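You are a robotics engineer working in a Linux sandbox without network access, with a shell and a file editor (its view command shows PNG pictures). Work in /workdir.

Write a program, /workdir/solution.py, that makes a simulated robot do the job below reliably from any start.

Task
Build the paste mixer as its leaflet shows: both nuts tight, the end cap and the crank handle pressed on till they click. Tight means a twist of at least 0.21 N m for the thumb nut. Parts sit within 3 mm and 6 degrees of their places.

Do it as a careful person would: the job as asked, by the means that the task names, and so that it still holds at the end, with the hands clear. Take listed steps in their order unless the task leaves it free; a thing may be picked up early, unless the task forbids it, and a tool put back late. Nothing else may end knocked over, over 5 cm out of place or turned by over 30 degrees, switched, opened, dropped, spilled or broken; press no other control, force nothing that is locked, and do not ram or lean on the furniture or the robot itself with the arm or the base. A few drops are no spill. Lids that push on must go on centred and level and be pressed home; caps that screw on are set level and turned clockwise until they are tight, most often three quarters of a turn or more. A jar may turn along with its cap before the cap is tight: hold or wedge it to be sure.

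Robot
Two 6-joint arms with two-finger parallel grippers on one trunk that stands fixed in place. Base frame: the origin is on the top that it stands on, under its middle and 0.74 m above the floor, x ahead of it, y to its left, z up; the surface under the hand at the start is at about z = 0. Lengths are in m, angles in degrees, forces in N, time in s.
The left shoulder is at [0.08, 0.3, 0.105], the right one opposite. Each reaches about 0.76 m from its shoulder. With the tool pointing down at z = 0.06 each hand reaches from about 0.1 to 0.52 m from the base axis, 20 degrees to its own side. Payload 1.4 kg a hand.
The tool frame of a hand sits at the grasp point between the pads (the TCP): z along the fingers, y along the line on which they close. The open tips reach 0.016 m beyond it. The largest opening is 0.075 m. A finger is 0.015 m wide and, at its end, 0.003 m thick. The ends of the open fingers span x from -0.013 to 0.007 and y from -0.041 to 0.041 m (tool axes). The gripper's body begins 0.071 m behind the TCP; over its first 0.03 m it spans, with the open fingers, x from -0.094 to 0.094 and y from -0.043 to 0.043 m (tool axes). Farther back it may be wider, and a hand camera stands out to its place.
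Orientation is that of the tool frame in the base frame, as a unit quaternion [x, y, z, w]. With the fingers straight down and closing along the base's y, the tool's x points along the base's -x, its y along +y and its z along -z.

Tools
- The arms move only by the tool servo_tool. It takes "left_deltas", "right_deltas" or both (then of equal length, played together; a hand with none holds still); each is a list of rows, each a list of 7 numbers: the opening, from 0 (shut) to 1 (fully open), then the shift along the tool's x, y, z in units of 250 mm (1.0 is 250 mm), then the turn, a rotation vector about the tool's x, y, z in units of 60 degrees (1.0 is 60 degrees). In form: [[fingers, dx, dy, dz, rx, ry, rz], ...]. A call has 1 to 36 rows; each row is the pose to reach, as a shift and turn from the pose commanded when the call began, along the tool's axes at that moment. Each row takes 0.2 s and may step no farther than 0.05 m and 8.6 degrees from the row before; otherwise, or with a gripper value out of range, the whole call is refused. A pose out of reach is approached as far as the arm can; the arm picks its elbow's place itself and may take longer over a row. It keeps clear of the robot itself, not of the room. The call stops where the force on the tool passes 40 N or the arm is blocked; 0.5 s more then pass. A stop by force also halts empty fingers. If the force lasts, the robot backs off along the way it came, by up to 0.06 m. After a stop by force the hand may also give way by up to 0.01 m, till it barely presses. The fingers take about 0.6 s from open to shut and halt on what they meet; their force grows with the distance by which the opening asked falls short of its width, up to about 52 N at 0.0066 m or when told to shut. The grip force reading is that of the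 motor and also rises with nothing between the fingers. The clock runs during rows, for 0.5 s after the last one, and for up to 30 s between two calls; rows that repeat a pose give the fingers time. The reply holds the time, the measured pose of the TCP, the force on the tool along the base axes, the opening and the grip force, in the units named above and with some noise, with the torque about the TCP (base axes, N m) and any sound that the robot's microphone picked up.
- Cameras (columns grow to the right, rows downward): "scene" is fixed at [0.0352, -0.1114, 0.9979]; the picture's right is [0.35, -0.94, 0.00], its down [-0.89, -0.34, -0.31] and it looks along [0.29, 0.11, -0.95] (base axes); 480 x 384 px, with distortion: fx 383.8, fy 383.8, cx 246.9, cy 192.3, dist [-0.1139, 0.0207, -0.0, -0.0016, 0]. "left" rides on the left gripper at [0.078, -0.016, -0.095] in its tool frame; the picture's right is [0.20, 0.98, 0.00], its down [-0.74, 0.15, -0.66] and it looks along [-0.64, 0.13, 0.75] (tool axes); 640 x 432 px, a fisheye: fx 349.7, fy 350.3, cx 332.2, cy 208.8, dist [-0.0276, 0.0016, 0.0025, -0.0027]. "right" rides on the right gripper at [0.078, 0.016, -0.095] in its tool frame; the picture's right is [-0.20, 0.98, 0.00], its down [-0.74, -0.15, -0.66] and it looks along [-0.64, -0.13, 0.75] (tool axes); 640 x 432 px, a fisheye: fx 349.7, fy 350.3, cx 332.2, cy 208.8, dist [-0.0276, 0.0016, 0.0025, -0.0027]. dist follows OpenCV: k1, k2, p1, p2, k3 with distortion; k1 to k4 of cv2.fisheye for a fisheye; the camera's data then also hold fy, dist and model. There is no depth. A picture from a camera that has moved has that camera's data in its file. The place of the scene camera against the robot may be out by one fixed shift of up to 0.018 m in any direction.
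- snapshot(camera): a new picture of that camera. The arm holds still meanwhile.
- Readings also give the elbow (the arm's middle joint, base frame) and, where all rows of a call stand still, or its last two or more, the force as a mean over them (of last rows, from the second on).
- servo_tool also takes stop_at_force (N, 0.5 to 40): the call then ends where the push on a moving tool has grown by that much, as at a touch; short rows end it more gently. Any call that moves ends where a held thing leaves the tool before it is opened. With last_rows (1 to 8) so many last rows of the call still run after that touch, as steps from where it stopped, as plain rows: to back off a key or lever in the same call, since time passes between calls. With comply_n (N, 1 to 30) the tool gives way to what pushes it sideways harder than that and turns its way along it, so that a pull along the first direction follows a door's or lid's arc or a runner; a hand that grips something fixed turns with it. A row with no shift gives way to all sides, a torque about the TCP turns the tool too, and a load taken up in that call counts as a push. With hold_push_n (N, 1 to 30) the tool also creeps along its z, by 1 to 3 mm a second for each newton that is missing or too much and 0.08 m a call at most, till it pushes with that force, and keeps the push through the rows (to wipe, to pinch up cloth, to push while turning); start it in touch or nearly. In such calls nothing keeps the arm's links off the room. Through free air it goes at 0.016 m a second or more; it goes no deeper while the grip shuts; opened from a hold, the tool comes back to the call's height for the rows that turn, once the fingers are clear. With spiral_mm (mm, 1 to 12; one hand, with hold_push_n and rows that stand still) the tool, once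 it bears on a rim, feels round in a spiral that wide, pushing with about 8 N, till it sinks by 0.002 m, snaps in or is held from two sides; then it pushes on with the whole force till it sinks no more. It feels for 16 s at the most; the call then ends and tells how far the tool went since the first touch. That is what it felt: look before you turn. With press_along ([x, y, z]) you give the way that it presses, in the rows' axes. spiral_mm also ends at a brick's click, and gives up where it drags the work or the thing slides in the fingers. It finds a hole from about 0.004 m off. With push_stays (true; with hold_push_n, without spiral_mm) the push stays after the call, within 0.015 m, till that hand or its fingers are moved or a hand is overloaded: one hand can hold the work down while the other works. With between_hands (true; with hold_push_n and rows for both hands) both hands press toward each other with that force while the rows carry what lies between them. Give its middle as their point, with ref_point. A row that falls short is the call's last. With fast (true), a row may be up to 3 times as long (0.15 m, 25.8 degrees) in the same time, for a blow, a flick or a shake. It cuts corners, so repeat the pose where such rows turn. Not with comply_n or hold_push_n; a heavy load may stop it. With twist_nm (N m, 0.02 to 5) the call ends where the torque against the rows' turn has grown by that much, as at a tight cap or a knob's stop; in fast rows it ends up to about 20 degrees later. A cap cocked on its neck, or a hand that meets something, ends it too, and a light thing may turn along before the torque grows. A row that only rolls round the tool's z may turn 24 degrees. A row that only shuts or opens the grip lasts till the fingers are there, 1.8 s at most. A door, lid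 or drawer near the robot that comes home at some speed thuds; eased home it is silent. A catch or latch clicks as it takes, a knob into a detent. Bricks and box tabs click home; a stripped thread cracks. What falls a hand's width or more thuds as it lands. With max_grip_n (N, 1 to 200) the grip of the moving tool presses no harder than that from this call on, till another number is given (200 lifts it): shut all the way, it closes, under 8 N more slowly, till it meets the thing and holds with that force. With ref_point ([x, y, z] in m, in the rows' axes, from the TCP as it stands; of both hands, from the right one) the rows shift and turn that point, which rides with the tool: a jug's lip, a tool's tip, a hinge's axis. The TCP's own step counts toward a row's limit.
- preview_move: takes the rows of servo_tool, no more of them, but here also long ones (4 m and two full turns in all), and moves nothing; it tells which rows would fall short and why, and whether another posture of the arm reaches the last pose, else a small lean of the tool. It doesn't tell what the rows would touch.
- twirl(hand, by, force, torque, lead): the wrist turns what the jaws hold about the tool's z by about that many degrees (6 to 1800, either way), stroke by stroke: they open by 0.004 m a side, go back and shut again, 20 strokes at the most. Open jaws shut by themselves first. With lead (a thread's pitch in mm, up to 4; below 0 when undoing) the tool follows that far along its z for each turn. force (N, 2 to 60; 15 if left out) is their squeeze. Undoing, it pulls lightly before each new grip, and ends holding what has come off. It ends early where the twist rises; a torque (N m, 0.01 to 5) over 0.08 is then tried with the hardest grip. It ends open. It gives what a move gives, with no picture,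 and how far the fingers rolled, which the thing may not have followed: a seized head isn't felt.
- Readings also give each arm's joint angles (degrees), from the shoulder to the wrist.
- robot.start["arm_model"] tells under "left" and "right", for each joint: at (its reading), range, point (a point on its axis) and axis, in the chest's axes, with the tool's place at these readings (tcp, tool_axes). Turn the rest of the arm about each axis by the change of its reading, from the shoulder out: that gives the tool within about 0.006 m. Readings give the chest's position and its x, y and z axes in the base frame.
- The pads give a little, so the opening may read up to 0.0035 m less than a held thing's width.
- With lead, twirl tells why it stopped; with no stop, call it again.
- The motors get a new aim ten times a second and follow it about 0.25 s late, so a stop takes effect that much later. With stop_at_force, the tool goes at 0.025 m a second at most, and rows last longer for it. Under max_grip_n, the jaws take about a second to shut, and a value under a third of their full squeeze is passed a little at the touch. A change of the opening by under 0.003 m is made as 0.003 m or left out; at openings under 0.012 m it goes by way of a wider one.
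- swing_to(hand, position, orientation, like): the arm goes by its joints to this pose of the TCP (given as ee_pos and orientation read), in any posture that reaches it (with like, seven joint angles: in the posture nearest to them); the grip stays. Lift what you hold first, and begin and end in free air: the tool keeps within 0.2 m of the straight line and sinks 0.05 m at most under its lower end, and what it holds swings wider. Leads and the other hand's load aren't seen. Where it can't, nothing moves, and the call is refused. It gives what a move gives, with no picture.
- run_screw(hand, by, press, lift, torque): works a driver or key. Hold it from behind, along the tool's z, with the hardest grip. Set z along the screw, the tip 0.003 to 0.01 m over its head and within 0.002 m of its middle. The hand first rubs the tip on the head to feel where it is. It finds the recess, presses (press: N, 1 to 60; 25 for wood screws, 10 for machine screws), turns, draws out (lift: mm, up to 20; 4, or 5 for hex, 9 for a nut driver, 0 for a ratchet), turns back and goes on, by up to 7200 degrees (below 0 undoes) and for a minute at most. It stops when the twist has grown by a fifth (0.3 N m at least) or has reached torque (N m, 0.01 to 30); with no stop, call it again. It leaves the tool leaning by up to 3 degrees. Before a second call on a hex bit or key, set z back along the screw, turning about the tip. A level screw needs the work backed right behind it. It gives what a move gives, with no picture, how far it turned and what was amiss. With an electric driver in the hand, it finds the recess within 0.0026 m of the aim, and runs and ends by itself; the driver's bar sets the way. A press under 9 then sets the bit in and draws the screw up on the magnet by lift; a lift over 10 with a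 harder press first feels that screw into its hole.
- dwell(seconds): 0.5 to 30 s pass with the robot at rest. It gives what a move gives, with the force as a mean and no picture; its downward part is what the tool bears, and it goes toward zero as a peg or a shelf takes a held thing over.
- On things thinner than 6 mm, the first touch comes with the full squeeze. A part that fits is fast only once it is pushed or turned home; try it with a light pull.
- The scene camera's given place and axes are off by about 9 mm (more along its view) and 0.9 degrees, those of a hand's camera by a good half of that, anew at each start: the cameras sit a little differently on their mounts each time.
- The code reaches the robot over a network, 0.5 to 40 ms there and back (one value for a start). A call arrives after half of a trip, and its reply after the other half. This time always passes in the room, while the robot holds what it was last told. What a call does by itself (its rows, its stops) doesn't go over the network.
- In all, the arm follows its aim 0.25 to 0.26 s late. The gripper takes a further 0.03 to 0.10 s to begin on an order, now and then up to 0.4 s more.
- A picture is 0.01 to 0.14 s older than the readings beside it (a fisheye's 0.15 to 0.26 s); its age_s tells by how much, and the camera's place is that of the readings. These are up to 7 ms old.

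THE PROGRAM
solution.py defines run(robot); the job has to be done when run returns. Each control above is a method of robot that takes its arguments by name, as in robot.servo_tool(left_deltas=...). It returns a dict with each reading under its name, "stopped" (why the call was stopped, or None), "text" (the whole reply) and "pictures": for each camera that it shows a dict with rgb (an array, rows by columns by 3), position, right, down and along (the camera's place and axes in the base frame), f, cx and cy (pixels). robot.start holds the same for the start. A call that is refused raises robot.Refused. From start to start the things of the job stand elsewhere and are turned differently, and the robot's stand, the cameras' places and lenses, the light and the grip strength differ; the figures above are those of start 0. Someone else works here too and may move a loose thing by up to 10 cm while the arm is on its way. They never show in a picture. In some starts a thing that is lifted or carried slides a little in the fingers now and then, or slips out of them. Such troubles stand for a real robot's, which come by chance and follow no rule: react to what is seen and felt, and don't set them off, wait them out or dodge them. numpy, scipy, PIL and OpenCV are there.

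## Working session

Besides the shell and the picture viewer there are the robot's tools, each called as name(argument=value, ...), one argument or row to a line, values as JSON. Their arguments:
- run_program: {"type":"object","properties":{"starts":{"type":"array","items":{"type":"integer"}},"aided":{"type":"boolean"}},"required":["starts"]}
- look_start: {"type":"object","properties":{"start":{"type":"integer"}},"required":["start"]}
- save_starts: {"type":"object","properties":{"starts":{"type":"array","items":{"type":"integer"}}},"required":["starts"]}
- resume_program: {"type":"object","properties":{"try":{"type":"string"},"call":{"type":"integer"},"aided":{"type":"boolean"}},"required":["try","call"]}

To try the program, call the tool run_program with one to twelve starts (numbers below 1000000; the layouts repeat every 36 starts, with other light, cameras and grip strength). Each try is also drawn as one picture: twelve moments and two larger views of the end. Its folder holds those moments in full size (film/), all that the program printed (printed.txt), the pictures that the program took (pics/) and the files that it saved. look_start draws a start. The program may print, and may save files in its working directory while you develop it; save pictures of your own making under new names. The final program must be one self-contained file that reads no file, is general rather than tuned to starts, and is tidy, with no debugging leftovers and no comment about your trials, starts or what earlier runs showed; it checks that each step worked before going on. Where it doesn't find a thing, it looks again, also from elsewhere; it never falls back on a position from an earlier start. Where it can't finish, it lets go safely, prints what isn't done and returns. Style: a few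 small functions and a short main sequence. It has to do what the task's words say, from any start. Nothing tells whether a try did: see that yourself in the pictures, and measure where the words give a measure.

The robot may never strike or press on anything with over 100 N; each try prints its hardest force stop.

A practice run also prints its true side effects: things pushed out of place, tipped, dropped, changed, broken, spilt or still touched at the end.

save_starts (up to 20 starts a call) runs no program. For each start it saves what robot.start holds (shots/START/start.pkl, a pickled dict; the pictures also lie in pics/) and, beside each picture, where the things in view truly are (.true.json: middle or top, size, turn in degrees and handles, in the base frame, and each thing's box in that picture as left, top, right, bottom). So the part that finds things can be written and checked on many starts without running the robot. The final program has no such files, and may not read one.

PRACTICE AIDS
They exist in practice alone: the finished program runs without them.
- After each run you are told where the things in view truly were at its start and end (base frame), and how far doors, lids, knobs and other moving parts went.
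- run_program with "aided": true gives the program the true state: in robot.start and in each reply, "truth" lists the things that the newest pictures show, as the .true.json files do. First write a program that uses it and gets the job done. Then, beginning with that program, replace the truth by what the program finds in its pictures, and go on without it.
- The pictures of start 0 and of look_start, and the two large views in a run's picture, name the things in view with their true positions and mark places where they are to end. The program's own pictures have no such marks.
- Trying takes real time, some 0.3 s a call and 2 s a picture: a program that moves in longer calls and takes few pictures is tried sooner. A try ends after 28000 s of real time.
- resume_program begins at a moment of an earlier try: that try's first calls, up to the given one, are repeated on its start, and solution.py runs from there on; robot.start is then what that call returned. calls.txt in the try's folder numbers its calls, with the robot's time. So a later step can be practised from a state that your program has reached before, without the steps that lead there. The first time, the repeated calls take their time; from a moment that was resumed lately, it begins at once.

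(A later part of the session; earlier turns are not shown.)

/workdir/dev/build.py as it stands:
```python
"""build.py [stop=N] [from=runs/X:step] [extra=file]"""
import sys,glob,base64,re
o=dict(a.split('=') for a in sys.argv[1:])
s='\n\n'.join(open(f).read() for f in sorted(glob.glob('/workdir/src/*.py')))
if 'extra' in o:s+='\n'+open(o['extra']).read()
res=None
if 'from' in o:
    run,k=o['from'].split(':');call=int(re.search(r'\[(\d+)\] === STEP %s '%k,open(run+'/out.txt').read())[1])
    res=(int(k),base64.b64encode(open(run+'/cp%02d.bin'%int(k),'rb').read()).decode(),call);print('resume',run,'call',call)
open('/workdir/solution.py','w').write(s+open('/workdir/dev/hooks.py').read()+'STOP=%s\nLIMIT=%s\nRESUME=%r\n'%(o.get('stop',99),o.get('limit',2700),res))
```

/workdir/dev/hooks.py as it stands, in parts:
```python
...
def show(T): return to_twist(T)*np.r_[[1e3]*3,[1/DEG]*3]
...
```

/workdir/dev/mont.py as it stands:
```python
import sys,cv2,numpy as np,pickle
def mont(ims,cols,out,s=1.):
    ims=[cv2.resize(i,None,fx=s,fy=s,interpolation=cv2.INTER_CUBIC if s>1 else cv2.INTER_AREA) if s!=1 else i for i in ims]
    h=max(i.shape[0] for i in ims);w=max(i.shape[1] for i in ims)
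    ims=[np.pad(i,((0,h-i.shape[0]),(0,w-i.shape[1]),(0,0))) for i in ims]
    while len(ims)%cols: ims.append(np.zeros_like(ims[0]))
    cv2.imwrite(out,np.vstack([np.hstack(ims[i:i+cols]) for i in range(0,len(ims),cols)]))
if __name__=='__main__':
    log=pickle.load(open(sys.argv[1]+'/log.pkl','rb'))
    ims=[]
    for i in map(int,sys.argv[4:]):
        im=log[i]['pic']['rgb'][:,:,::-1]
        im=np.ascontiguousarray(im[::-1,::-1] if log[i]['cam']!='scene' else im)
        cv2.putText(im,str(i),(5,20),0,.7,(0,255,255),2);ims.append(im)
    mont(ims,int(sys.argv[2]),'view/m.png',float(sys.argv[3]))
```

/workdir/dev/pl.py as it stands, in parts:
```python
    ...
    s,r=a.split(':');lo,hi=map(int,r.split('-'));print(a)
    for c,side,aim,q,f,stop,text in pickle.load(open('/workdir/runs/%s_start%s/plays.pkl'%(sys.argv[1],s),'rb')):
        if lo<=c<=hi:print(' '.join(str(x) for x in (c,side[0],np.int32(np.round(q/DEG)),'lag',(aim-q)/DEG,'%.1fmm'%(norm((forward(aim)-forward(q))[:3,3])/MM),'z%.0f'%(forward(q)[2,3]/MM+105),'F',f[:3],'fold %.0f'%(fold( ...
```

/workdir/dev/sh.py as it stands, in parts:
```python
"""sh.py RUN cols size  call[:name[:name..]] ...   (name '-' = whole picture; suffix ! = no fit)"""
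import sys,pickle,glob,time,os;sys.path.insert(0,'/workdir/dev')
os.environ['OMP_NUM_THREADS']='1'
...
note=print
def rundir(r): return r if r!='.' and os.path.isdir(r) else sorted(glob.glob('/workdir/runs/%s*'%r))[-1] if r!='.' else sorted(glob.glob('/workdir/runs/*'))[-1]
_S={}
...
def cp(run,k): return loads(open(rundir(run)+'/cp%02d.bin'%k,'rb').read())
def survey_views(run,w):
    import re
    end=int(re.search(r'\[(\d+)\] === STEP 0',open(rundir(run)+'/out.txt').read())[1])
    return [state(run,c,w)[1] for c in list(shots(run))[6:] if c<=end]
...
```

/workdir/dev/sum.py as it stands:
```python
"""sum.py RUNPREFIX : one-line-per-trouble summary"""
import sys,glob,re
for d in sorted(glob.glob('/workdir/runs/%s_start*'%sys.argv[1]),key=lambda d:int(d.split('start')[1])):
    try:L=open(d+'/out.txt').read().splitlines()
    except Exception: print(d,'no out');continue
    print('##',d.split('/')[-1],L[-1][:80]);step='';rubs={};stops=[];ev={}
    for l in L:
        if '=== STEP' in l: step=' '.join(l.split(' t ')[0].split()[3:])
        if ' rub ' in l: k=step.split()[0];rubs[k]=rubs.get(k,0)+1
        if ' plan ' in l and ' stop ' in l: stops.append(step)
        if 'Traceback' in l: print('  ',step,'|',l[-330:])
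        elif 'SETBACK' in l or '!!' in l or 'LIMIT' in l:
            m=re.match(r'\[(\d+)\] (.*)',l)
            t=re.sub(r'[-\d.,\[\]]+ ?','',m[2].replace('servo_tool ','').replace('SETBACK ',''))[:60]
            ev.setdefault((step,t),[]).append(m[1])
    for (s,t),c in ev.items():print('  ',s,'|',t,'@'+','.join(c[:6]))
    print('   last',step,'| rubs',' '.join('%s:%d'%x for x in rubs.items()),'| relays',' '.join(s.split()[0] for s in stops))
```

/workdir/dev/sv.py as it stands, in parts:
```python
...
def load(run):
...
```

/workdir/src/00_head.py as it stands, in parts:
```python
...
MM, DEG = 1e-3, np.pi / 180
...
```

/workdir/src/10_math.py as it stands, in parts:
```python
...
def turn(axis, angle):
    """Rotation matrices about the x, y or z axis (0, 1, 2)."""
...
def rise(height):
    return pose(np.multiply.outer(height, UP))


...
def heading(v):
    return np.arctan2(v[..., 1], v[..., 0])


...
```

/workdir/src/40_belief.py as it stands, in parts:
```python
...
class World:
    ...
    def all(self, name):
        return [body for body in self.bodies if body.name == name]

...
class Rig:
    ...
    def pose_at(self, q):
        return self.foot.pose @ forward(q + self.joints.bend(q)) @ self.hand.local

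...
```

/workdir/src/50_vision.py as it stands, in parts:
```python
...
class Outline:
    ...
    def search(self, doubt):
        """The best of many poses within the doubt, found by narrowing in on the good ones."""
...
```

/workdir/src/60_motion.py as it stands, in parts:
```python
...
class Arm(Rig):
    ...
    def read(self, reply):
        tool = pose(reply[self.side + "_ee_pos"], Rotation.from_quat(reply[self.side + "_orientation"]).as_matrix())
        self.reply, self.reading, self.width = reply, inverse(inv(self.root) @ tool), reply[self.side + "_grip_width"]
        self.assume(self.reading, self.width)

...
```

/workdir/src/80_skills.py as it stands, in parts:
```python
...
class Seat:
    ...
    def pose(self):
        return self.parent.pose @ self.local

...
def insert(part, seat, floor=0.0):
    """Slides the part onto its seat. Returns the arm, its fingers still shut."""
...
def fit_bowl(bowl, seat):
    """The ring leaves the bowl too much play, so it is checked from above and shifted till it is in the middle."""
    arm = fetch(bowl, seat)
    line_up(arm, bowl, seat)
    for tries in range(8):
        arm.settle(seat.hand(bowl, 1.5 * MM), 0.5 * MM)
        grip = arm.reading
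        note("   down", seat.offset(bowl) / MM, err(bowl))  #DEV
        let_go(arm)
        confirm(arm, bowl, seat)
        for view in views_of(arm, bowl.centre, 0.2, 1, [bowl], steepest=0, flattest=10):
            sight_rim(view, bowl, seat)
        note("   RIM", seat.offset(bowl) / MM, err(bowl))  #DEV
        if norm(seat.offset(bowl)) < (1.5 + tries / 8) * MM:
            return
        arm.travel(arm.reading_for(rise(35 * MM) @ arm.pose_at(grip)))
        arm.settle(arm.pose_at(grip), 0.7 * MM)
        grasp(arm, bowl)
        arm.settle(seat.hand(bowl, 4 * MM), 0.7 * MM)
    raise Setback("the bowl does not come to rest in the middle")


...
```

```bash
cd /workdir; sed -n 1,40p dev/sh.py; cat > dev/t6.py <<'EOF'
import sys,re;sys.path.insert(0,'/workdir/dev')
from sh import *
for run in sorted(glob.glob('/workdir/runs/%s*'%sys.argv[1])):
    w=cp(run,3);base=w.all('base')[0];P={p[0]:p for p in pickle.load(open(run+'/plays.pkl','rb'))}
    calls=open(run+'/calls.txt').read().splitlines()
    L=open(run+'/out.txt').read().splitlines()
    num=lambda l:int(l[1:l.index(']')])
    dn=[num(l) for l in L if ' down [' in l];rim=[(num(l),np.array(re.search(r'RIM \[(.*?)\]',l)[1].split(),float)) for l in L if 'RIM' in l]
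    arm=[a for a in w.arms if a.side==P[dn[0]][1]][0]
    H=lambda c:inv(base.pose@rise(.016))@arm.pose_at(P[c][3])
    for k in range(len(dn)-1):
        w_=[(c,float(re.search(arm.side+r'_grip_width: ([\d.]+)',P[c][6])[1])) for c in range(rim[k][0],dn[k+1]+1) if c in P]
        cl=[c for c,x in w_ if x<0.015][0]
        B=pose(rim[k][1]*MM)
        pr=lambda c:((H(dn[k+1]+1)@inv(H(c))@B)[:2,3]/MM-rim[k+1][1][:2])
        R=turn(2,-heading(H(dn[k])[:3,3]))[:2,:2]
        print(run[-2:],k,'rad,tan: re',R@pr(cl-1),'rel',R@pr(dn[k]+1),'closed',R@pr(cl),'| re-rel',show(inv(H(dn[k]+1))@H(cl-1)),'close',show(inv(H(cl-1))@H(cl)),[x for c,x in w_ if c>=cl][-1])
EOF
python3 dev/t6.py 028
```

```text
"""sh.py RUN cols size  call[:name[:name..]] ...   (name '-' = whole picture; suffix ! = no fit)"""
import sys,pickle,glob,time,os;sys.path.insert(0,'/workdir/dev')
os.environ['OMP_NUM_THREADS']='1'
from mont import mont
for f in sorted(glob.glob('/workdir/src/*.py'))+['/workdir/dev/hooks.py']:exec(compile(open(f).read(),f,'exec'))
np.set_printoptions(precision=2,suppress=True,linewidth=200,legacy='1.25')
note=print
def rundir(r): return r if r!='.' and os.path.isdir(r) else sorted(glob.glob('/workdir/runs/%s*'%r))[-1] if r!='.' else sorted(glob.glob('/workdir/runs/*'))[-1]
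_S={}
def shots(run):
    run=rundir(run)
    if run not in _S:
        s=pickle.load(open(run+'/shots.pkl','rb'))
        fs=sorted((f for f in glob.glob(run+'/pics/*.png') if 'scene' not in f),key=lambda f:int(os.path.basename(f).split('_')[0]))[-len(s):]
        _S[run]={x[0]:(*x,f) for x,f in zip(s,fs)}
    return _S[run]
def state(run,call,world=None):
    c,side,meta,blob,f=shots(run)[call];assert side in f,(side,f)
    w=loads(blob);arm=next(a for a in w.arms if a.side==side)
    if world is not None:
        b=next(a for a in world.arms if a.side==side);b.reading,b.width=arm.reading,arm.width;b.assume(b.reading,b.width);w,arm=world,b
    return w,View(arm,dict(meta,rgb=cv2.imread(f)[:,:,::-1]))
def draw(view,body,size=300,fit=True,extra=None):
    o=Outline(view,body)
    if o.length<25:return np.zeros((size,size,3),np.uint8)
    sh=o.fit((body.doubt(view.arm.camera)+(0 if extra is None else np.diag(extra**2)))*(1 if fit else 1e-6))
    px,_=o.placed(o.twist);c=(px.min(0)+px.max(0))/2;h=int(np.ptp(px,axis=0).max()*.6)+12;s=size/2/h
    im=cv2.getRectSubPix(np.uint8(255*np.clip(o.view.rgb/200,0,1)**.7),(2*h,2*h),tuple(map(float,c)))[:,:,::-1];im=cv2.resize(im,(size,size),interpolation=cv2.INTER_CUBIC)
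    for u,g in zip(px,o.good):cv2.circle(im,tuple((((u-c)*s+size/2-.5)*16).astype(int)),14,(0,255,0) if g else (255,0,255),-1,cv2.LINE_AA,4)
    im=np.ascontiguousarray(im[::-1,::-1]);cv2.putText(im,'%s %.2f'%(body.name,sh),(3,14),0,.5,(0,255,255),1);return im
def nearest(w,v,name):
    return min((b for b in w.bodies if b.name.startswith(name.replace('_',' '))),key=lambda b:norm(b.centre-v.arm.hand.pose[:3,3])+(not b.known))
def whole(v,size):
    im=np.uint8(255*np.clip(v.rgb/200,0,1)**.7)[::-1,::-1,::-1];return np.ascontiguousarray(cv2.resize(im,(size*640//432,size),interpolation=cv2.INTER_AREA if size<432 else cv2.INTER_CUBIC))
def cp(run,k): return loads(open(rundir(run)+'/cp%02d.bin'%k,'rb').read())
def survey_views(run,w):
    import re
    end=int(re.search(r'\[(\d+)\] === STEP 0',open(rundir(run)+'/out.txt').read())[1])
    return [state(run,c,w)[1] for c in list(shots(run))[6:] if c<=end]
def plan_image(views,h=0):
38 0 rad,tan: re [1.78 2.05] rel [2.19 2.49] closed [2.13 2.45] | re-rel [ 0.43 -0.09 -1.44 -0.11  0.03  0.  ] close [-0.31 -0.14  0.81 -0.03 -0.11  0.02] 0.0044
38 1 rad,tan: re [-5.81 -4.96] rel [-8.48 -3.4 ] closed [-6.58 -4.86] | re-rel [ 1.06 -2.25  0.19  0.64  0.2   0.09] close [-0.    0.53 -0.25 -0.22  0.04 -0.11] 0.0044
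38 2 rad,tan: re [ 5.05 -2.26] rel [ 3.2  -0.55] closed [ 4.07 -1.18] | re-rel [ 1.12 -1.66  0.33  0.43  0.35 -0.06] close [-0.66  0.94 -0.18 -0.19 -0.3   0.05] 0.0048
40 0 rad,tan: re [2.04 2.36] rel [2.32 1.29] closed [1.29 2.39] | re-rel [-1.16  0.45 -0.09  0.17  0.14 -0.12] close [-0.01  0.35 -0.25 -0.4  -0.05  0.13] 0.0034
41 0 rad,tan: re [3.36 3.15] rel [3.28 2.47] closed [3.58 2.93] | re-rel [-0.7   0.01 -0.54  0.24  0.02 -0.19] close [ 0.44  0.1   0.94  0.07 -0.09  0.01] 0.0036
42 0 rad,tan: re [1.11 0.2 ] rel [1.05 0.6 ] closed [1.33 0.19] | re-rel [ 0.29 -0.24 -0.59  0.03  0.11 -0.02] close [-0.18 -0.08  0.15  0.09 -0.09  0.38] 0.0048
42 1 rad,tan: re [-0.   -1.84] rel [-1.78 -0.41] closed [-0.66 -1.05] | re-rel [ 1.37 -1.89 -1.09  0.47 -0.03 -0.12] close [-0.55  1.04  1.53 -0.17 -0.18  0.03] 0.0048
44 0 rad,tan: re [ 0.9  -0.37] rel [1.61 0.31] closed [ 0.56 -0.04] | re-rel [-0.42 -0.55 -1.43 -0.24 -0.1   0.15] close [ 0.21 -0.44  0.83  0.16  0.16  0.02] 0.0044
44 1 rad,tan: re [ 0.64 -2.49] rel [ 0.05 -3.07] closed [ 0.17 -1.76] | re-rel [ 0.6   0.62 -0.37 -0.17 -0.01  0.08] close [ 0.41 -0.56  0.91  0.17  0.19 -0.22] 0.0044
44 2 rad,tan: re [-0.38  1.74] rel [-0.28  1.07] closed [-0.08  2.88] | re-rel [ 0.8  -0.2   0.76 -0.   -0.02  0.16] close [ 0.62  0.2   0.81  0.09  0.28 -0.29] 0.0046
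45 0 rad,tan: re [ 0.23 -1.25] rel [-2.02 -1.48] closed [-0.28 -0.75] | re-rel [ 0.12  2.27 -1.23 -0.47 -0.    0.01] close [ 0.3  -0.7   1.45  0.23  0.23  0.03] 0.0046
45 1 rad,tan: re [1.42 0.28] rel [-3.04  0.38] closed [1.87 0.24] | re-rel [-0.69  3.75  0.05 -0.96  0.04 -0.22] close [-0.01  0.35  0.14 -0.07 -0.08 -0.01] 0.0
45 2 rad,tan: re [1.02 0.59] rel [1.92 1.52] closed [-0.74  1.29] | re-rel [-0.62 -0.88 -0.75 -0.09 -0.09  0.15] close [ 0.61 -1.48  0.63  0.48  0.3   0.12] 0.0042
45 3 rad,tan: re [3.32 1.46] rel [-0.16 -0.07] closed [1.53 0.23] | re-rel [ 0.62  3.03 -0.82 -1.06  0.26 -0.1 ] close [-0.55 -1.48  0.28  0.66 -0.33  0.01] 0.0038
45 4 rad,tan: re [4.92 0.25] rel [ 1.72 -0.05] closed [3.57 0.58] | re-rel [-0.14  2.79 -1.22 -0.9  -0.05 -0.16] close [ 0.41 -1.28  1.19  0.42  0.08  0.01] 0.0038
54 0 rad,tan: re [ 3.85 -1.35] rel [ 1.51 -2.15] closed [ 3.24 -3.17] | re-rel [ 0.48  2.24  0.05 -0.25  0.08 -0.13] close [-1.35 -0.88 -0.02 -0.18 -0.31  0.19] 0.0046
```

```bash
cd /workdir; sed -i 's|(1.5 + tries / 8)|(1.5 + tries / 12)|' src/80_skills.py; python3 dev/build.py limit=4800
```

```text
(no output)
```

run_program(
  starts=[48,49,50,51,52,53,55,56,57,58,59,90],
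  aided=true,
)

```text
start 48: the program ran to its end; ended at 1434 s after 1271 calls; force stops 0; side effects: none; picture: runs/029_start48/film.png
truly, at the start (base frame, m): mixer base middle [0.361, 0.081, 0.066], turned -92.0 degrees; mixer bowl middle [0.204, 0.352, 0.024], turned 0.0 degrees; gear deck middle [0.41, 0.376, 0.025], turned -86.0 degrees; gear cover middle [0.491, 0.383, 0.015], turned -86.0 degrees; long sleeve middle [0.139, -0.039, 0.028], turned 21.0 degrees; short sleeve middle [0.345, 0.378, 0.015], turned -15.0 degrees; beater middle [0.486, 0.094, 0.013], turned 137.0 degrees; small gear middle [0.363, -0.162, 0.01], turned 58.0 degrees; long sleeve middle [0.205, 0.201, 0.028], turned -160.0 degrees; short sleeve middle [0.291, -0.151, 0.015], turned 104.0 degrees; beater middle [0.261, -0.093, 0.013], turned 95.0 degrees; small gear middle [0.168, 0.117, 0.01], turned -77.0 degrees; bush middle [0.075, -0.007, 0.004], turned 63.0 degrees; drive gear middle [0.216, -0.251, 0.035], turned 61.0 degrees; crank arm middle [0.491, -0.041, 0.015], turned -11.0 degrees; thumb nut middle [0.246, 0.069, 0.007], turned 22.0 degrees
truly, at the end (base frame, m): mixer base middle [0.361, 0.081, 0.066], turned -92.0 degrees; mixer bowl middle [0.361, 0.08, 0.04], turned -157.0 degrees; gear deck middle [0.36, 0.081, 0.085], turned -92.0 degrees; gear cover middle [0.361, 0.081, 0.11], turned -92.0 degrees; long sleeve middle [0.357, -0.023, 0.044], turned 65.0 degrees; drive gear middle [0.359, 0.019, 0.121], turned -90.0 degrees; crank arm middle [0.359, -0.003, 0.148], turned -90.0 degrees; thumb nut middle [0.364, 0.185, 0.12], turned 14.0 degrees; thumb nut middle [0.357, -0.023, 0.12], turned 71.0 degrees; crank handle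 middle [0.359, -0.027, 0.157], turned -168.0 degrees; end cap middle [0.359, 0.019, 0.153], turned -112.0 degrees; column middle [0.265, -0.485, 0.024], turned -90.0 degrees; dome middle [0.365, -0.505, 0.029], turned -90.0 degrees; boiler middle [0.27, -0.59, 0.033], turned -90.0 degrees; plate rest middle [0.45, 0.379, 0.006], turned -86.0 degrees; swan neck middle [0.465, -0.53, 0.058], turned -90.0 degrees
Setback: the beater does not go down
Setback: the arm does not reach so far
Setback: the small gear was not where it had been seen
The paste mixer is built.

start 49: the program ran to its end; ended at 1359 s after 1013 calls; force stops 0; side effects: none; picture: runs/029_start49/film.png
truly, at the start (base frame, m): mixer base middle [0.355, 0.23, 0.066], turned -90.0 degrees; mixer bowl middle [0.164, 0.482, 0.024], turned -29.0 degrees; gear deck middle [0.394, 0.606, 0.025], turned -110.0 degrees; gear cover middle [0.464, 0.505, 0.015], turned -103.0 degrees; long sleeve middle [0.163, 0.244, 0.028], turned -87.0 degrees; short sleeve middle [0.247, 0.262, 0.015], turned 29.0 degrees; beater middle [0.148, 0.004, 0.013], turned -145.0 degrees; small gear middle [0.33, -0.165, 0.01], turned -152.0 degrees; long sleeve middle [0.233, 0.337, 0.028], turned -61.0 degrees; short sleeve middle [0.134, -0.096, 0.015], turned 175.0 degrees; beater middle [0.247, 0.124, 0.013], turned -144.0 degrees; small gear middle [0.49, 0.171, 0.01], turned -43.0 degrees; bush middle [0.251, 0.028, 0.004], turned -113.0 degrees; drive gear middle [0.095, 0.12, 0.035], turned 16.0 degrees; crank arm middle [0.475, 0.275, 0.015], turned 113.0 degrees; thumb nut middle [0.382, 0.026, 0.007], turned -126.0 degrees
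truly, at the end (base frame, m): mixer base middle [0.355, 0.23, 0.066], turned -90.0 degrees; mixer bowl middle [0.354, 0.231, 0.04], turned 147.0 degrees; gear deck middle [0.355, 0.231, 0.085], turned -90.0 degrees; gear cover middle [0.355, 0.231, 0.11], turned -90.0 degrees; long sleeve middle [0.355, 0.126, 0.044], turned -117.0 degrees; long sleeve middle [0.355, 0.334, 0.044], turned 104.0 degrees; short sleeve middle [0.355, 0.126, 0.093], turned 176.0 degrees; drive gear middle [0.354, 0.169, 0.121], turned 1.0 degrees; crank arm middle [0.354, 0.146, 0.148], turned -89.0 degrees; thumb nut middle [0.355, 0.334, 0.12], turned -103.0 degrees; thumb nut middle [0.355, 0.126, 0.12], turned 155.0 degrees; crank handle middle [0.17, 0.193, 0.011], turned 30.0 degrees; end cap middle [0.147, 0.298, 0.007], turned 5.0 degrees; column middle [0.265, -0.335, 0.024], turned -90.0 degrees; boiler middle [0.27, -0.44, 0.033], turned -90.0 degrees; dome middle [0.365, -0.355, 0.029], turned -90.0 degrees
Setback: out of reach
Setback: out of reach
Setback: out of reach
Setback: out of reach
Setback: out of reach
Setback: out of reach
Setback: out of reach
Setback: out of reach
Setback: out of reach
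Not done: the cap and all that follows it.

start 50: the program ran to its end; ended at 1175 s after 1074 calls; force stops 0; side effects: none; picture: runs/029_start50/film.png
truly, at the start (base frame, m): mixer base middle [0.298, 0.102, 0.066], turned -84.0 degrees; mixer bowl middle [0.236, 0.437, 0.024], turned 71.0 degrees; gear deck middle [0.397, 0.435, 0.025], turned -91.0 degrees; gear cover middle [0.479, 0.434, 0.015], turned -91.0 degrees; long sleeve middle [0.188, 0.171, 0.028], turned -163.0 degrees; short sleeve middle [0.233, 0.287, 0.015], turned 38.0 degrees; beater middle [0.429, -0.212, 0.013], turned -115.0 degrees; small gear middle [0.202, -0.089, 0.01], turned 31.0 degrees; short sleeve middle [0.43, 0.178, 0.015], turned 36.0 degrees; beater middle [0.441, -0.031, 0.013], turned 104.0 degrees; small gear middle [0.363, -0.335, 0.01], turned 49.0 degrees; bush middle [0.221, -0.219, 0.004], turned -101.0 degrees; crank arm middle [0.462, 0.244, 0.015], turned -81.0 degrees; thumb nut middle [0.098, 0.051, 0.007], turned 67.0 degrees; thumb nut middle [0.4, -0.107, 0.007], turned -99.0 degrees; crank handle middle [0.436, 0.052, 0.011], turned -122.0 degrees
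truly, at the end (base frame, m): mixer base middle [0.298, 0.102, 0.066], turned -84.0 degrees; mixer bowl middle [0.297, 0.103, 0.04], turned -73.0 degrees; gear deck middle [0.298, 0.103, 0.085], turned -84.0 degrees; gear cover middle [0.298, 0.103, 0.11], turned -84.0 degrees; short sleeve middle [0.288, 0.206, 0.093], turned -166.0 degrees; beater middle [0.3, 0.084, 0.064], turned 111.0 degrees; small gear middle [0.3, 0.084, 0.095], turned 19.0 degrees; beater middle [0.297, 0.121, 0.064], turned 35.0 degrees; small gear middle [0.297, 0.121, 0.095], turned 124.0 degrees; drive gear middle [0.304, 0.041, 0.121], turned -81.0 degrees; crank arm middle [0.308, 0.019, 0.148], turned -81.0 degrees; thumb nut middle [0.287, 0.206, 0.12], turned 66.0 degrees; thumb nut middle [0.308, -0.001, 0.12], turned -87.0 degrees; crank handle middle [0.311, -0.004, 0.157], turned 171.0 degrees; end cap middle [0.304, 0.04, 0.153], turned 92.0 degrees; column middle [0.265, -0.435, 0.024], turned -90.0 degrees
The paste mixer is built.

start 51: the program ran to its end; ended at 1333 s after 1205 calls; force stops 0; side effects: none; picture: runs/029_start51/film.png
truly, at the start (base frame, m): mixer base middle [0.358, 0.134, 0.066], turned -85.0 degrees; mixer bowl middle [0.203, 0.421, 0.024], turned 174.0 degrees; gear deck middle [0.411, 0.423, 0.025], turned -86.0 degrees; gear cover middle [0.492, 0.429, 0.015], turned -86.0 degrees; long sleeve middle [0.22, 0.166, 0.028], turned -180.0 degrees; short sleeve middle [0.171, 0.06, 0.015], turned -91.0 degrees; beater middle [0.505, 0.19, 0.013], turned -73.0 degrees; small gear middle [0.059, -0.144, 0.01], turned -94.0 degrees; long sleeve middle [0.47, 0.075, 0.028], turned -24.0 degrees; short sleeve middle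 [0.261, -0.174, 0.015], turned -41.0 degrees; beater middle [0.292, -0.047, 0.013], turned 80.0 degrees; small gear middle [0.125, -0.06, 0.01], turned -90.0 degrees; drive gear middle [0.233, 0.087, 0.035], turned 26.0 degrees; crank arm middle [0.533, -0.152, 0.015], turned 99.0 degrees; thumb nut middle [0.252, -0.241, 0.007], turned 75.0 degrees; thumb nut middle [0.497, -0.266, 0.007], turned -94.0 degrees
truly, at the end (base frame, m): mixer base middle [0.358, 0.134, 0.066], turned -85.0 degrees; mixer bowl middle [0.359, 0.134, 0.04], turned 10.0 degrees; gear deck middle [0.358, 0.134, 0.085], turned -85.0 degrees; gear cover middle [0.359, 0.134, 0.11], turned -85.0 degrees; long sleeve middle [0.349, 0.238, 0.044], turned 142.0 degrees; short sleeve middle [0.349, 0.237, 0.093], turned -70.0 degrees; beater middle [0.357, 0.153, 0.064], turned 94.0 degrees; small gear middle [0.357, 0.152, 0.095], turned 6.0 degrees; long sleeve middle [0.368, 0.031, 0.044], turned -19.0 degrees; short sleeve middle [0.368, 0.03, 0.093], turned -51.0 degrees; beater middle [0.36, 0.116, 0.064], turned 140.0 degrees; small gear middle [0.361, 0.116, 0.095], turned -42.0 degrees; drive gear middle [0.364, 0.072, 0.121], turned 7.0 degrees; crank arm middle [0.366, 0.049, 0.148], turned -83.0 degrees; thumb nut middle [0.349, 0.238, 0.12], turned 104.0 degrees; thumb nut middle [0.368, 0.031, 0.12], turned -50.0 degrees
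Setback: the cap was not where it had been seen
The paste mixer is built.

start 52: the program ran to its end; ended at 1328 s after 1152 calls; force stops 0; side effects: none; picture: runs/029_start52/film.png
truly, at the start (base frame, m): mixer base middle [0.355, 0.03, 0.066], turned -90.0 degrees; mixer bowl middle [0.285, 0.323, 0.024], turned -90.0 degrees; gear deck middle [0.414, 0.329, 0.025], turned -93.0 degrees; gear cover middle [0.495, 0.324, 0.015], turned -93.0 degrees; long sleeve middle [0.247, -0.116, 0.028], turned -106.0 degrees; short sleeve middle [0.102, -0.13, 0.015], turned -139.0 degrees; beater middle [0.478, -0.007, 0.013], turned 35.0 degrees; small gear middle [0.314, -0.208, 0.01], turned 20.0 degrees; long sleeve middle [0.255, -0.044, 0.028], turned 47.0 degrees; short sleeve middle [0.223, 0.152, 0.015], turned -127.0 degrees; beater middle [0.425, -0.314, 0.013], turned 107.0 degrees; small gear middle [0.319, -0.304, 0.01], turned 26.0 degrees; bush middle [0.379, -0.214, 0.004], turned -141.0 degrees; drive gear middle [0.409, -0.391, 0.035], turned 56.0 degrees; crank arm middle [0.201, -0.276, 0.015], turned 175.0 degrees; thumb nut middle [0.484, 0.125, 0.007], turned -15.0 degrees
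truly, at the end (base frame, m): mixer base middle [0.355, 0.03, 0.066], turned -90.0 degrees; mixer bowl middle [0.354, 0.029, 0.04], turned 164.0 degrees; gear deck middle [0.355, 0.03, 0.085], turned -90.0 degrees; gear cover middle [0.355, 0.03, 0.11], turned -90.0 degrees; long sleeve middle [0.355, -0.075, 0.044], turned -106.0 degrees; short sleeve middle [0.355, -0.074, 0.093], turned -109.0 degrees; small gear middle [0.355, 0.047, 0.095], turned 150.0 degrees; drive gear middle [0.355, -0.031, 0.121], turned 92.0 degrees; crank arm middle [0.355, -0.053, 0.148], turned -88.0 degrees; thumb nut middle [0.355, 0.134, 0.12], turned -19.0 degrees; thumb nut middle [0.355, -0.074, 0.12], turned 105.0 degrees; crank handle middle [0.356, -0.077, 0.157], turned -167.0 degrees; end cap middle [0.355, -0.032, 0.153], turned 65.0 degrees; column middle [0.265, -0.535, 0.024], turned -90.0 degrees; dome middle [0.365, -0.555, 0.029], turned -90.0 degrees; plate rest middle [0.453, 0.327, 0.006], turned -93.0 degrees
Setback: the beater was not where it had been seen
Setback: the beater is not in the fingers
The paste mixer is built.

start 53: the program ran to its end; ended at 591 s after 465 calls; force stops 0; side effects: none; picture: runs/029_start53/film.png
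truly, at the start (base frame, m): mixer base middle [0.355, 0.13, 0.066], turned -90.0 degrees; mixer bowl middle [0.222, 0.466, 0.024], turned 5.0 degrees; gear deck middle [0.409, 0.443, 0.025], turned -94.0 degrees; gear cover middle [0.491, 0.437, 0.015], turned -94.0 degrees; long sleeve middle [0.191, 0.053, 0.028], turned 32.0 degrees; short sleeve middle [0.23, 0.118, 0.015], turned 79.0 degrees; beater middle [0.159, -0.11, 0.013], turned 161.0 degrees; small gear middle [0.485, 0.235, 0.01], turned 110.0 degrees; long sleeve middle [0.513, 0.113, 0.028], turned -111.0 degrees; short sleeve middle [0.259, 0.036, 0.015], turned -11.0 degrees; beater middle [0.491, -0.004, 0.013], turned -110.0 degrees; small gear middle [0.283, -0.062, 0.01], turned -119.0 degrees; drive gear middle [0.57, -0.172, 0.035], turned -32.0 degrees; crank arm middle [0.395, -0.167, 0.015], turned -161.0 degrees; thumb nut middle [0.169, 0.193, 0.007], turned 113.0 degrees; thumb nut middle [0.307, 0.321, 0.007], turned 48.0 degrees
truly, at the end (base frame, m): mixer base middle [0.355, 0.13, 0.066], turned -90.0 degrees; mixer bowl middle [0.354, 0.129, 0.04], turned -131.0 degrees; gear deck middle [0.355, 0.131, 0.085], turned -90.0 degrees; gear cover middle [0.491, 0.437, 0.015], turned -94.0 degrees; long sleeve middle [0.355, 0.026, 0.044], turned 31.0 degrees; short sleeve middle [0.23, 0.118, 0.015], turned 79.0 degrees; beater middle [0.159, -0.11, 0.013], turned 161.0 degrees; small gear middle [0.485, 0.235, 0.01], turned 110.0 degrees; long sleeve middle [0.355, 0.234, 0.044], turned -96.0 degrees; short sleeve middle [0.259, 0.036, 0.015], turned -11.0 degrees; beater middle [0.491, -0.004, 0.013], turned -110.0 degrees; small gear middle [0.283, -0.062, 0.01], turned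 -119.0 degrees; bush middle [0.355, 0.07, 0.082], turned -58.0 degrees; drive gear middle [0.57, -0.172, 0.035], turned -32.0 degrees; crank arm middle [0.395, -0.167, 0.015], turned -161.0 degrees; thumb nut middle [0.169, 0.193, 0.007], turned 113.0 degrees
Setback: no grip reaches the beater
Setback: no grip reaches the beater
Setback: no grip reaches the beater
Setback: no grip reaches the beater
Setback: no grip reaches the beater
Setback: no grip reaches the beater
Setback: no grip reaches the beater
Setback: no grip reaches the beater
Not done: the beater and all that follows it.

start 55: the program ran to its end; ended at 2101 s after 1759 calls; force stops 0; side effects: none; picture: runs/029_start55/film.png
truly, at the start (base frame, m): mixer base middle [0.337, -0.013, 0.066], turned -87.0 degrees; mixer bowl middle [0.245, 0.307, 0.024], turned -125.0 degrees; gear deck middle [0.42, 0.258, 0.025], turned -90.0 degrees; gear cover middle [0.502, 0.258, 0.015], turned -90.0 degrees; long sleeve middle [0.123, 0.177, 0.028], turned -178.0 degrees; short sleeve middle [0.162, 0.175, 0.015], turned 95.0 degrees; long sleeve middle [0.238, -0.013, 0.028], turned -156.0 degrees; short sleeve middle [0.184, -0.188, 0.015], turned 21.0 degrees; beater middle [0.371, -0.243, 0.013], turned 59.0 degrees; small gear middle [0.168, -0.285, 0.01], turned -84.0 degrees; bush middle [0.345, -0.18, 0.004], turned 68.0 degrees; drive gear middle [0.517, -0.353, 0.035], turned -8.0 degrees; crank arm middle [0.518, -0.025, 0.015], turned 107.0 degrees; thumb nut middle [0.266, -0.308, 0.007], turned 164.0 degrees; thumb nut middle [0.279, -0.366, 0.007], turned -4.0 degrees; end cap middle [0.452, 0.093, 0.007], turned 145.0 degrees
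truly, at the end (base frame, m): mixer base middle [0.337, -0.013, 0.066], turned -87.0 degrees; mixer bowl middle [0.337, -0.013, 0.04], turned 114.0 degrees; gear deck middle [0.338, -0.013, 0.085], turned -87.0 degrees; gear cover middle [0.337, -0.013, 0.11], turned -87.0 degrees; long sleeve middle [0.343, -0.117, 0.044], turned 51.0 degrees; beater middle [0.337, 0.005, 0.064], turned 121.0 degrees; small gear middle [0.339, -0.033, 0.095], turned 48.0 degrees; long sleeve middle [0.332, 0.091, 0.044], turned -153.0 degrees; short sleeve middle [0.343, -0.118, 0.093], turned 24.0 degrees; beater middle [0.339, -0.032, 0.064], turned 48.0 degrees; bush middle [0.341, -0.074, 0.082], turned 161.0 degrees; drive gear middle [0.341, -0.074, 0.12], turned 3.0 degrees; crank arm middle [0.325, -0.033, 0.124], turned 55.0 degrees; thumb nut middle [0.332, 0.09, 0.12], turned 142.0 degrees; thumb nut middle [0.343, -0.117, 0.12], turned -52.0 degrees; crank handle middle [0.17, -0.091, 0.011], turned -44.0 degrees
Setback: something is in the arm's way
Setback: something is in the arm's way
Setback: out of reach
Setback: stopped in row 10 (left hand): the held thing left the tool; the commanded pose is now the measured one
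Setback: the crank is nowhere to be seen
Setback: the crank is nowhere to be seen
Setback: the crank is nowhere to be seen
Setback: the crank is nowhere to be seen
Setback: the crank is nowhere to be seen
Setback: the crank is nowhere to be seen
Setback: the crank is nowhere to be seen
Not done: the crank and all that follows it.

start 56: the program ran to its end; ended at 1305 s after 1191 calls; force stops 0; side effects: none; picture: runs/029_start56/film.png
truly, at the start (base frame, m): mixer base middle [0.314, 0.124, 0.066], turned -77.0 degrees; mixer bowl middle [0.236, 0.47, 0.024], turned -81.0 degrees; gear deck middle [0.409, 0.398, 0.025], turned -91.0 degrees; gear cover middle [0.491, 0.397, 0.015], turned -91.0 degrees; long sleeve middle [0.34, 0.468, 0.028], turned 150.0 degrees; short sleeve middle [0.453, 0.104, 0.015], turned 32.0 degrees; beater middle [0.202, -0.267, 0.013], turned 18.0 degrees; small gear middle [0.533, -0.172, 0.01], turned -60.0 degrees; long sleeve middle [0.305, -0.061, 0.028], turned 161.0 degrees; short sleeve middle [0.5, 0.069, 0.015], turned 172.0 degrees; beater middle [0.288, -0.145, 0.013], turned -5.0 degrees; small gear middle [0.414, -0.249, 0.01], turned -46.0 degrees; bush middle [0.191, -0.133, 0.004], turned -17.0 degrees; drive gear middle [0.046, -0.109, 0.035], turned 32.0 degrees; crank arm middle [0.482, 0.2, 0.015], turned -117.0 degrees; crank handle middle [0.155, 0.004, 0.011], turned 96.0 degrees
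truly, at the end (base frame, m): mixer base middle [0.314, 0.124, 0.066], turned -77.0 degrees; mixer bowl middle [0.315, 0.125, 0.04], turned 136.0 degrees; gear deck middle [0.315, 0.124, 0.085], turned -77.0 degrees; gear cover middle [0.314, 0.124, 0.11], turned -77.0 degrees; beater middle [0.319, 0.106, 0.064], turned 59.0 degrees; small gear middle [0.319, 0.106, 0.095], turned -33.0 degrees; long sleeve middle [0.338, 0.022, 0.044], turned 159.0 degrees; short sleeve middle [0.337, 0.022, 0.093], turned 141.0 degrees; beater middle [0.311, 0.142, 0.064], turned 162.0 degrees; small gear middle [0.31, 0.143, 0.095], turned -18.0 degrees; drive gear middle [0.328, 0.064, 0.12], turned 105.0 degrees; crank arm middle [0.333, 0.043, 0.148], turned -75.0 degrees; thumb nut middle [0.337, 0.022, 0.12], turned 137.0 degrees; crank handle middle [0.339, 0.02, 0.157], turned -169.0 degrees; end cap middle [0.327, 0.063, 0.153], turned -127.0 degrees; column middle [0.265, -0.435, 0.024], turned -90.0 degrees
The paste mixer is built.

start 57: the program ran to its end; ended at 1247 s after 1115 calls; force stops 0; side effects: none; picture: runs/029_start57/film.png
truly, at the start (base frame, m): mixer base middle [0.324, 0.064, 0.066], turned -88.0 degrees; mixer bowl middle [0.28, 0.364, 0.024], turned -23.0 degrees; gear deck middle [0.402, 0.349, 0.025], turned -92.0 degrees; gear cover middle [0.484, 0.346, 0.015], turned -92.0 degrees; long sleeve middle [0.243, 0.255, 0.028], turned 30.0 degrees; beater middle [0.446, 0.116, 0.013], turned 96.0 degrees; small gear middle [0.353, -0.162, 0.01], turned -173.0 degrees; long sleeve middle [0.256, -0.136, 0.028], turned 38.0 degrees; short sleeve middle [0.175, 0.001, 0.015], turned 26.0 degrees; beater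 middle [0.186, -0.318, 0.013], turned -30.0 degrees; small gear middle [0.588, -0.117, 0.01], turned 100.0 degrees; bush middle [0.309, -0.243, 0.004], turned -40.0 degrees; drive gear middle [0.368, -0.25, 0.035], turned -14.0 degrees; crank arm middle [0.475, 0.179, 0.015], turned -101.0 degrees; thumb nut middle [0.141, -0.079, 0.007], turned 107.0 degrees; thumb nut middle [0.468, 0.043, 0.007], turned -25.0 degrees
truly, at the end (base frame, m): mixer base middle [0.324, 0.064, 0.066], turned -88.0 degrees; mixer bowl middle [0.323, 0.064, 0.04], turned -142.0 degrees; gear deck middle [0.324, 0.065, 0.085], turned -88.0 degrees; gear cover middle [0.324, 0.065, 0.11], turned -88.0 degrees; long sleeve middle [0.32, 0.168, 0.044], turned 17.0 degrees; short sleeve middle [0.327, -0.04, 0.093], turned -58.0 degrees; beater middle [0.323, 0.083, 0.064], turned 93.0 degrees; small gear middle [0.325, 0.046, 0.095], turned -132.0 degrees; long sleeve middle [0.328, -0.04, 0.044], turned 40.0 degrees; short sleeve middle [0.32, 0.168, 0.093], turned 73.0 degrees; beater middle [0.325, 0.046, 0.064], turned 47.0 degrees; small gear middle [0.323, 0.083, 0.095], turned 93.0 degrees; drive gear middle [0.326, 0.003, 0.121], turned 2.0 degrees; crank arm middle [0.326, -0.02, 0.148], turned -88.0 degrees; thumb nut middle [0.328, -0.04, 0.12], turned 118.0 degrees; thumb nut middle [0.32, 0.168, 0.12], turned -11.0 degrees
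Setback: the drive gear was not where it had been seen
Setback: the small gear was not where it had been seen
The paste mixer is built.

start 58: the program ran to its end; ended at 1232 s after 1090 calls; force stops 0; side effects: none; picture: runs/029_start58/film.png
truly, at the start (base frame, m): mixer base middle [0.318, -0.073, 0.066], turned -77.0 degrees; mixer bowl middle [0.155, 0.142, 0.024], turned -6.0 degrees; gear deck middle [0.4, 0.211, 0.025], turned -95.0 degrees; gear cover middle [0.482, 0.204, 0.015], turned -95.0 degrees; long sleeve middle [0.507, -0.078, 0.028], turned -7.0 degrees; beater middle [0.504, -0.193, 0.013], turned -179.0 degrees; small gear middle [0.45, 0.032, 0.01], turned 177.0 degrees; long sleeve middle [0.175, 0.016, 0.028], turned -88.0 degrees; beater middle [0.499, -0.411, 0.013], turned 19.0 degrees; small gear middle [0.573, -0.307, 0.01], turned 16.0 degrees; drive gear middle [0.226, -0.332, 0.035], turned -101.0 degrees; crank arm middle [0.384, -0.286, 0.015], turned -22.0 degrees; thumb nut middle [0.311, -0.302, 0.007], turned -2.0 degrees; thumb nut middle [0.315, -0.474, 0.007], turned 39.0 degrees; crank handle middle [0.446, -0.19, 0.011], turned -145.0 degrees; end cap middle [0.39, -0.339, 0.007], turned 25.0 degrees
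truly, at the end (base frame, m): mixer base middle [0.318, -0.073, 0.066], turned -77.0 degrees; mixer bowl middle [0.317, -0.074, 0.04], turned -21.0 degrees; gear deck middle [0.318, -0.072, 0.085], turned -77.0 degrees; gear cover middle [0.318, -0.072, 0.11], turned -77.0 degrees; long sleeve middle [0.342, -0.174, 0.044], turned -8.0 degrees; short sleeve middle [0.295, 0.029, 0.093], turned -136.0 degrees; small gear middle [0.322, -0.089, 0.095], turned 150.0 degrees; long sleeve middle [0.295, 0.029, 0.044], turned -120.0 degrees; short sleeve middle [0.341, -0.174, 0.093], turned -125.0 degrees; beater middle [0.322, -0.09, 0.064], turned 58.0 degrees; small gear middle [0.315, -0.053, 0.095], turned 13.0 degrees; drive gear middle [0.332, -0.133, 0.121], turned -171.0 degrees; crank arm middle [0.336, -0.155, 0.148], turned -80.0 degrees; thumb nut middle [0.295, 0.029, 0.12], turned -12.0 degrees; thumb nut middle [0.341, -0.174, 0.12], turned 60.0 degrees; crank handle middle [0.34, -0.179, 0.156], turned -97.0 degrees
Setback: the arm does not reach so far
The paste mixer is built.

start 59: the program ran to its end; ended at 522 s after 365 calls; force stops 0; side effects: none; picture: runs/029_start59/film.png
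truly, at the start (base frame, m): mixer base middle [0.324, 0.003, 0.066], turned -91.0 degrees; mixer bowl middle [0.181, 0.199, 0.024], turned -179.0 degrees; gear deck middle [0.323, 0.342, 0.013], turned -85.0 degrees; gear cover middle [0.486, 0.323, 0.015], turned -90.0 degrees; long sleeve middle [0.49, 0.121, 0.028], turned -123.0 degrees; short sleeve middle [0.194, -0.042, 0.015], turned 110.0 degrees; beater middle [0.494, -0.018, 0.013], turned 21.0 degrees; small gear middle [0.467, -0.328, 0.01], turned 111.0 degrees; long sleeve middle [0.221, 0.084, 0.028], turned 121.0 degrees; short sleeve middle [0.445, 0.165, 0.015], turned -75.0 degrees; beater middle [0.395, -0.193, 0.013], turned -21.0 degrees; small gear middle [0.49, -0.103, 0.01], turned 58.0 degrees; bush middle [0.228, -0.115, 0.004], turned -150.0 degrees; drive gear middle [0.385, -0.41, 0.035], turned -37.0 degrees; crank arm middle [0.037, -0.114, 0.015], turned -57.0 degrees; thumb nut middle [0.163, 0.017, 0.007], turned -81.0 degrees
truly, at the end (base frame, m): mixer base middle [0.324, 0.003, 0.066], turned -91.0 degrees; mixer bowl middle [0.323, 0.004, 0.04], turned -163.0 degrees; gear deck middle [0.323, 0.342, 0.013], turned -85.0 degrees; gear cover middle [0.486, 0.323, 0.015], turned -90.0 degrees; long sleeve middle [0.323, -0.101, 0.044], turned -155.0 degrees; short sleeve middle [0.194, -0.042, 0.015], turned 110.0 degrees; beater middle [0.494, -0.018, 0.013], turned 21.0 degrees; small gear middle [0.467, -0.328, 0.01], turned 111.0 degrees; long sleeve middle [0.326, 0.106, 0.044], turned 119.0 degrees; short sleeve middle [0.445, 0.165, 0.015], turned -75.0 degrees; beater middle [0.395, -0.193, 0.013], turned -21.0 degrees; small gear middle [0.49, -0.103, 0.01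], turned 58.0 degrees; bush middle [0.228, -0.115, 0.004], turned -150.0 degrees; drive gear middle [0.385, -0.41, 0.035], turned -37.0 degrees; crank arm middle [0.037, -0.114, 0.015], turned -57.0 degrees; thumb nut middle [0.163, 0.017, 0.007], turned -81.0 degrees
Setback: the bowl was not where it had been seen
Setback: no grip reaches the deck
Setback: no grip reaches the deck
Setback: no grip reaches the deck
Setback: no grip reaches the deck
Setback: no grip reaches the deck
Setback: no grip reaches the deck
Setback: no grip reaches the deck
Setback: no grip reaches the deck
Not done: the deck and all that follows it.

start 90: the program ran to its end; ended at 740 s after 738 calls; force stops 0; side effects: none; picture: runs/029_start90/film.png
truly, at the start (base frame, m): mixer base middle [0.355, 0.33, 0.066], turned -90.0 degrees; mixer bowl middle [0.15, 0.49, 0.024], turned 24.0 degrees; gear deck middle [0.368, 0.609, 0.025], turned -80.0 degrees; gear cover middle [0.449, 0.624, 0.015], turned -80.0 degrees; long sleeve middle [0.236, 0.121, 0.028], turned -56.0 degrees; short sleeve middle [0.34, 0.126, 0.015], turned 169.0 degrees; beater middle [0.11, 0.163, 0.013], turned 65.0 degrees; small gear middle [0.099, 0.061, 0.01], turned -19.0 degrees; long sleeve middle [0.275, 0.51, 0.028], turned -133.0 degrees; short sleeve middle [0.26, 0.443, 0.015], turned 79.0 degrees; beater middle [0.584, 0.063, 0.013], turned -40.0 degrees; small gear middle [0.236, 0.316, 0.01], turned -113.0 degrees; bush middle [0.319, 0.081, 0.004], turned -35.0 degrees; drive gear middle [0.283, 0.001, 0.035], turned -63.0 degrees; crank arm middle [0.487, 0.408, 0.015], turned 138.0 degrees; thumb nut middle [0.226, 0.242, 0.007], turned -15.0 degrees
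truly, at the end (base frame, m): mixer base middle [0.355, 0.33, 0.066], turned -90.0 degrees; mixer bowl middle [0.353, 0.331, 0.04], turned -37.0 degrees; gear deck middle [0.355, 0.33, 0.085], turned -90.0 degrees; long sleeve middle [0.355, 0.226, 0.044], turned -55.0 degrees; short sleeve middle [0.34, 0.126, 0.015], turned 169.0 degrees; beater middle [0.356, 0.349, 0.064], turned 120.0 degrees; long sleeve middle [0.355, 0.434, 0.044], turned 168.0 degrees; beater middle [0.234, -0.133, 0.013], turned -179.0 degrees; bush middle [0.356, 0.269, 0.082], turned 10.0 degrees; drive gear middle [0.283, 0.001, 0.035], turned -63.0 degrees; crank arm middle [0.487, 0.408, 0.015], turned 138.0 degrees; thumb nut middle [0.5, 0.265, 0.007], turned -14.0 degrees; boiler middle [0.27, -0.34, 0.033], turned -90.0 degrees; column middle [0.265, -0.235, 0.024], turned -90.0 degrees; petal basket middle [0.375, -0.35, 0.025], turned -90.0 degrees; dome middle [0.365, -0.255, 0.029], turned -90.0 degrees
Setback: the beater cannot reach its place in this grip
Setback: the beater cannot reach its place in this grip
Setback: the beater cannot reach its place in this grip
Setback: the beater cannot reach its place in this grip
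Setback: the beater cannot reach its place in this grip
Setback: the beater cannot reach its place in this grip
Setback: the beater cannot reach its place in this grip
Setback: the beater cannot reach its place in this grip
Not done: the beater and all that follows it.
```

```bash
cd /workdir; python3 dev/sum.py 029 | grep -v "heard''snap"
```

```text
## 029_start48 [1271] END t 1434 real 2033 cpu 85
   5 beater | the beater does not go down @498
   7 drive gear | the arm does not reach so far @631
   9 small gear | the small gear was not where it had been seen @728
   last 17 handle | rubs 1:6 4:1 5:40 6:3 12:1 | relays 5 6 15
## 029_start49 [1013] END t 1358 real 1964 cpu 295
   14 nut | !! stopped in row (left hand): the held thing left the tool; @948
   16 cap | !! None ('left hand out of reachapproached as far as the arm @1003,1004,1005,1006,1007,1008
   16 cap | out of reach @1003,1004,1005,1006,1007,1008
   last 16 cap | rubs 1:2 8:3 9:1 14:1 | relays 5 12 16 16 16 16 16 16 16 16
## 029_start50 [1074] END t 1175 real 1740 cpu 72
   last 17 handle | rubs 4:1 16:8 | relays 5
## 029_start51 [1205] END t 1333 real 1944 cpu 84
   13 nut | !! stopped in row (left hand): the held thing left the tool; @867,869
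   16 cap | the cap was not where it had been seen @1072
   last 17 handle | rubs 1:3 16:1 17:4 | relays 0 5 15
## 029_start52 [1152] END t 1328 real 1873 cpu 84
   5 beater | the beater was not where it had been seen @398
   5 beater | !! stopped in row (left hand): the held thing left the tool; @443
   5 beater | the beater is not in the fingers @445
   last 17 handle | rubs 1:3 8:1 17:1 | relays 5 5 6 15
## 029_start53 [465] END t 591 real 737 cpu 101
   5 beater | no grip reaches the beater @390,399,409,418,436,446
   last 5 beater | rubs  | relays 
## 029_start55 [1759] END t 2101 real 2148 cpu 95
   1 long sleeve | !! None ('right hand out of reachapproached as far as the ar @173,174,175,176,177,178
   1 long sleeve | something is in the arm's way @181,199
   1 long sleeve | out of reach @201
   15 crank | !! stopped in row (left hand): the held thing left the tool; @982
   15 crank | stopped in row (left hand): the held thing left the tool; th @982
   15 crank | the crank is nowhere to be seen @1096,1209,1318,1429,1542,1650
   last 15 crank | rubs 5:2 6:10 | relays 5 6 15
## 029_start56 [1191] END t 1305 real 1956 cpu 71
   last 17 handle | rubs 6:1 8:3 | relays 0 6
## 029_start57 [1115] END t 1247 real 1845 cpu 75
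   7 drive gear | the drive gear was not where it had been seen @524
   9 small gear | the small gear was not where it had been seen @608
   last 17 handle | rubs 0:3 5:1 6:1 8:2 15:3 16:8 | relays 5 6
## 029_start58 [1090] END t 1232 real 1831 cpu 74
   9 small gear | the arm does not reach so far @538
   last 17 handle | rubs 5:1 6:4 15:10 | relays 6 15
## 029_start59 [365] END t 522 real 677 cpu 135
   2 bowl | the bowl was not where it had been seen @234
   3 deck | no grip reaches the deck @301,310,319,328,337,346
   last 3 deck | rubs 1:1 | relays 
## 029_start90 [738] END t 740 real 855 cpu 61
   6 beater | the beater cannot reach its place in this grip @530,557,583,610,641,669
   last 6 beater | rubs 1:6 5:1 | relays 0 0 6
```

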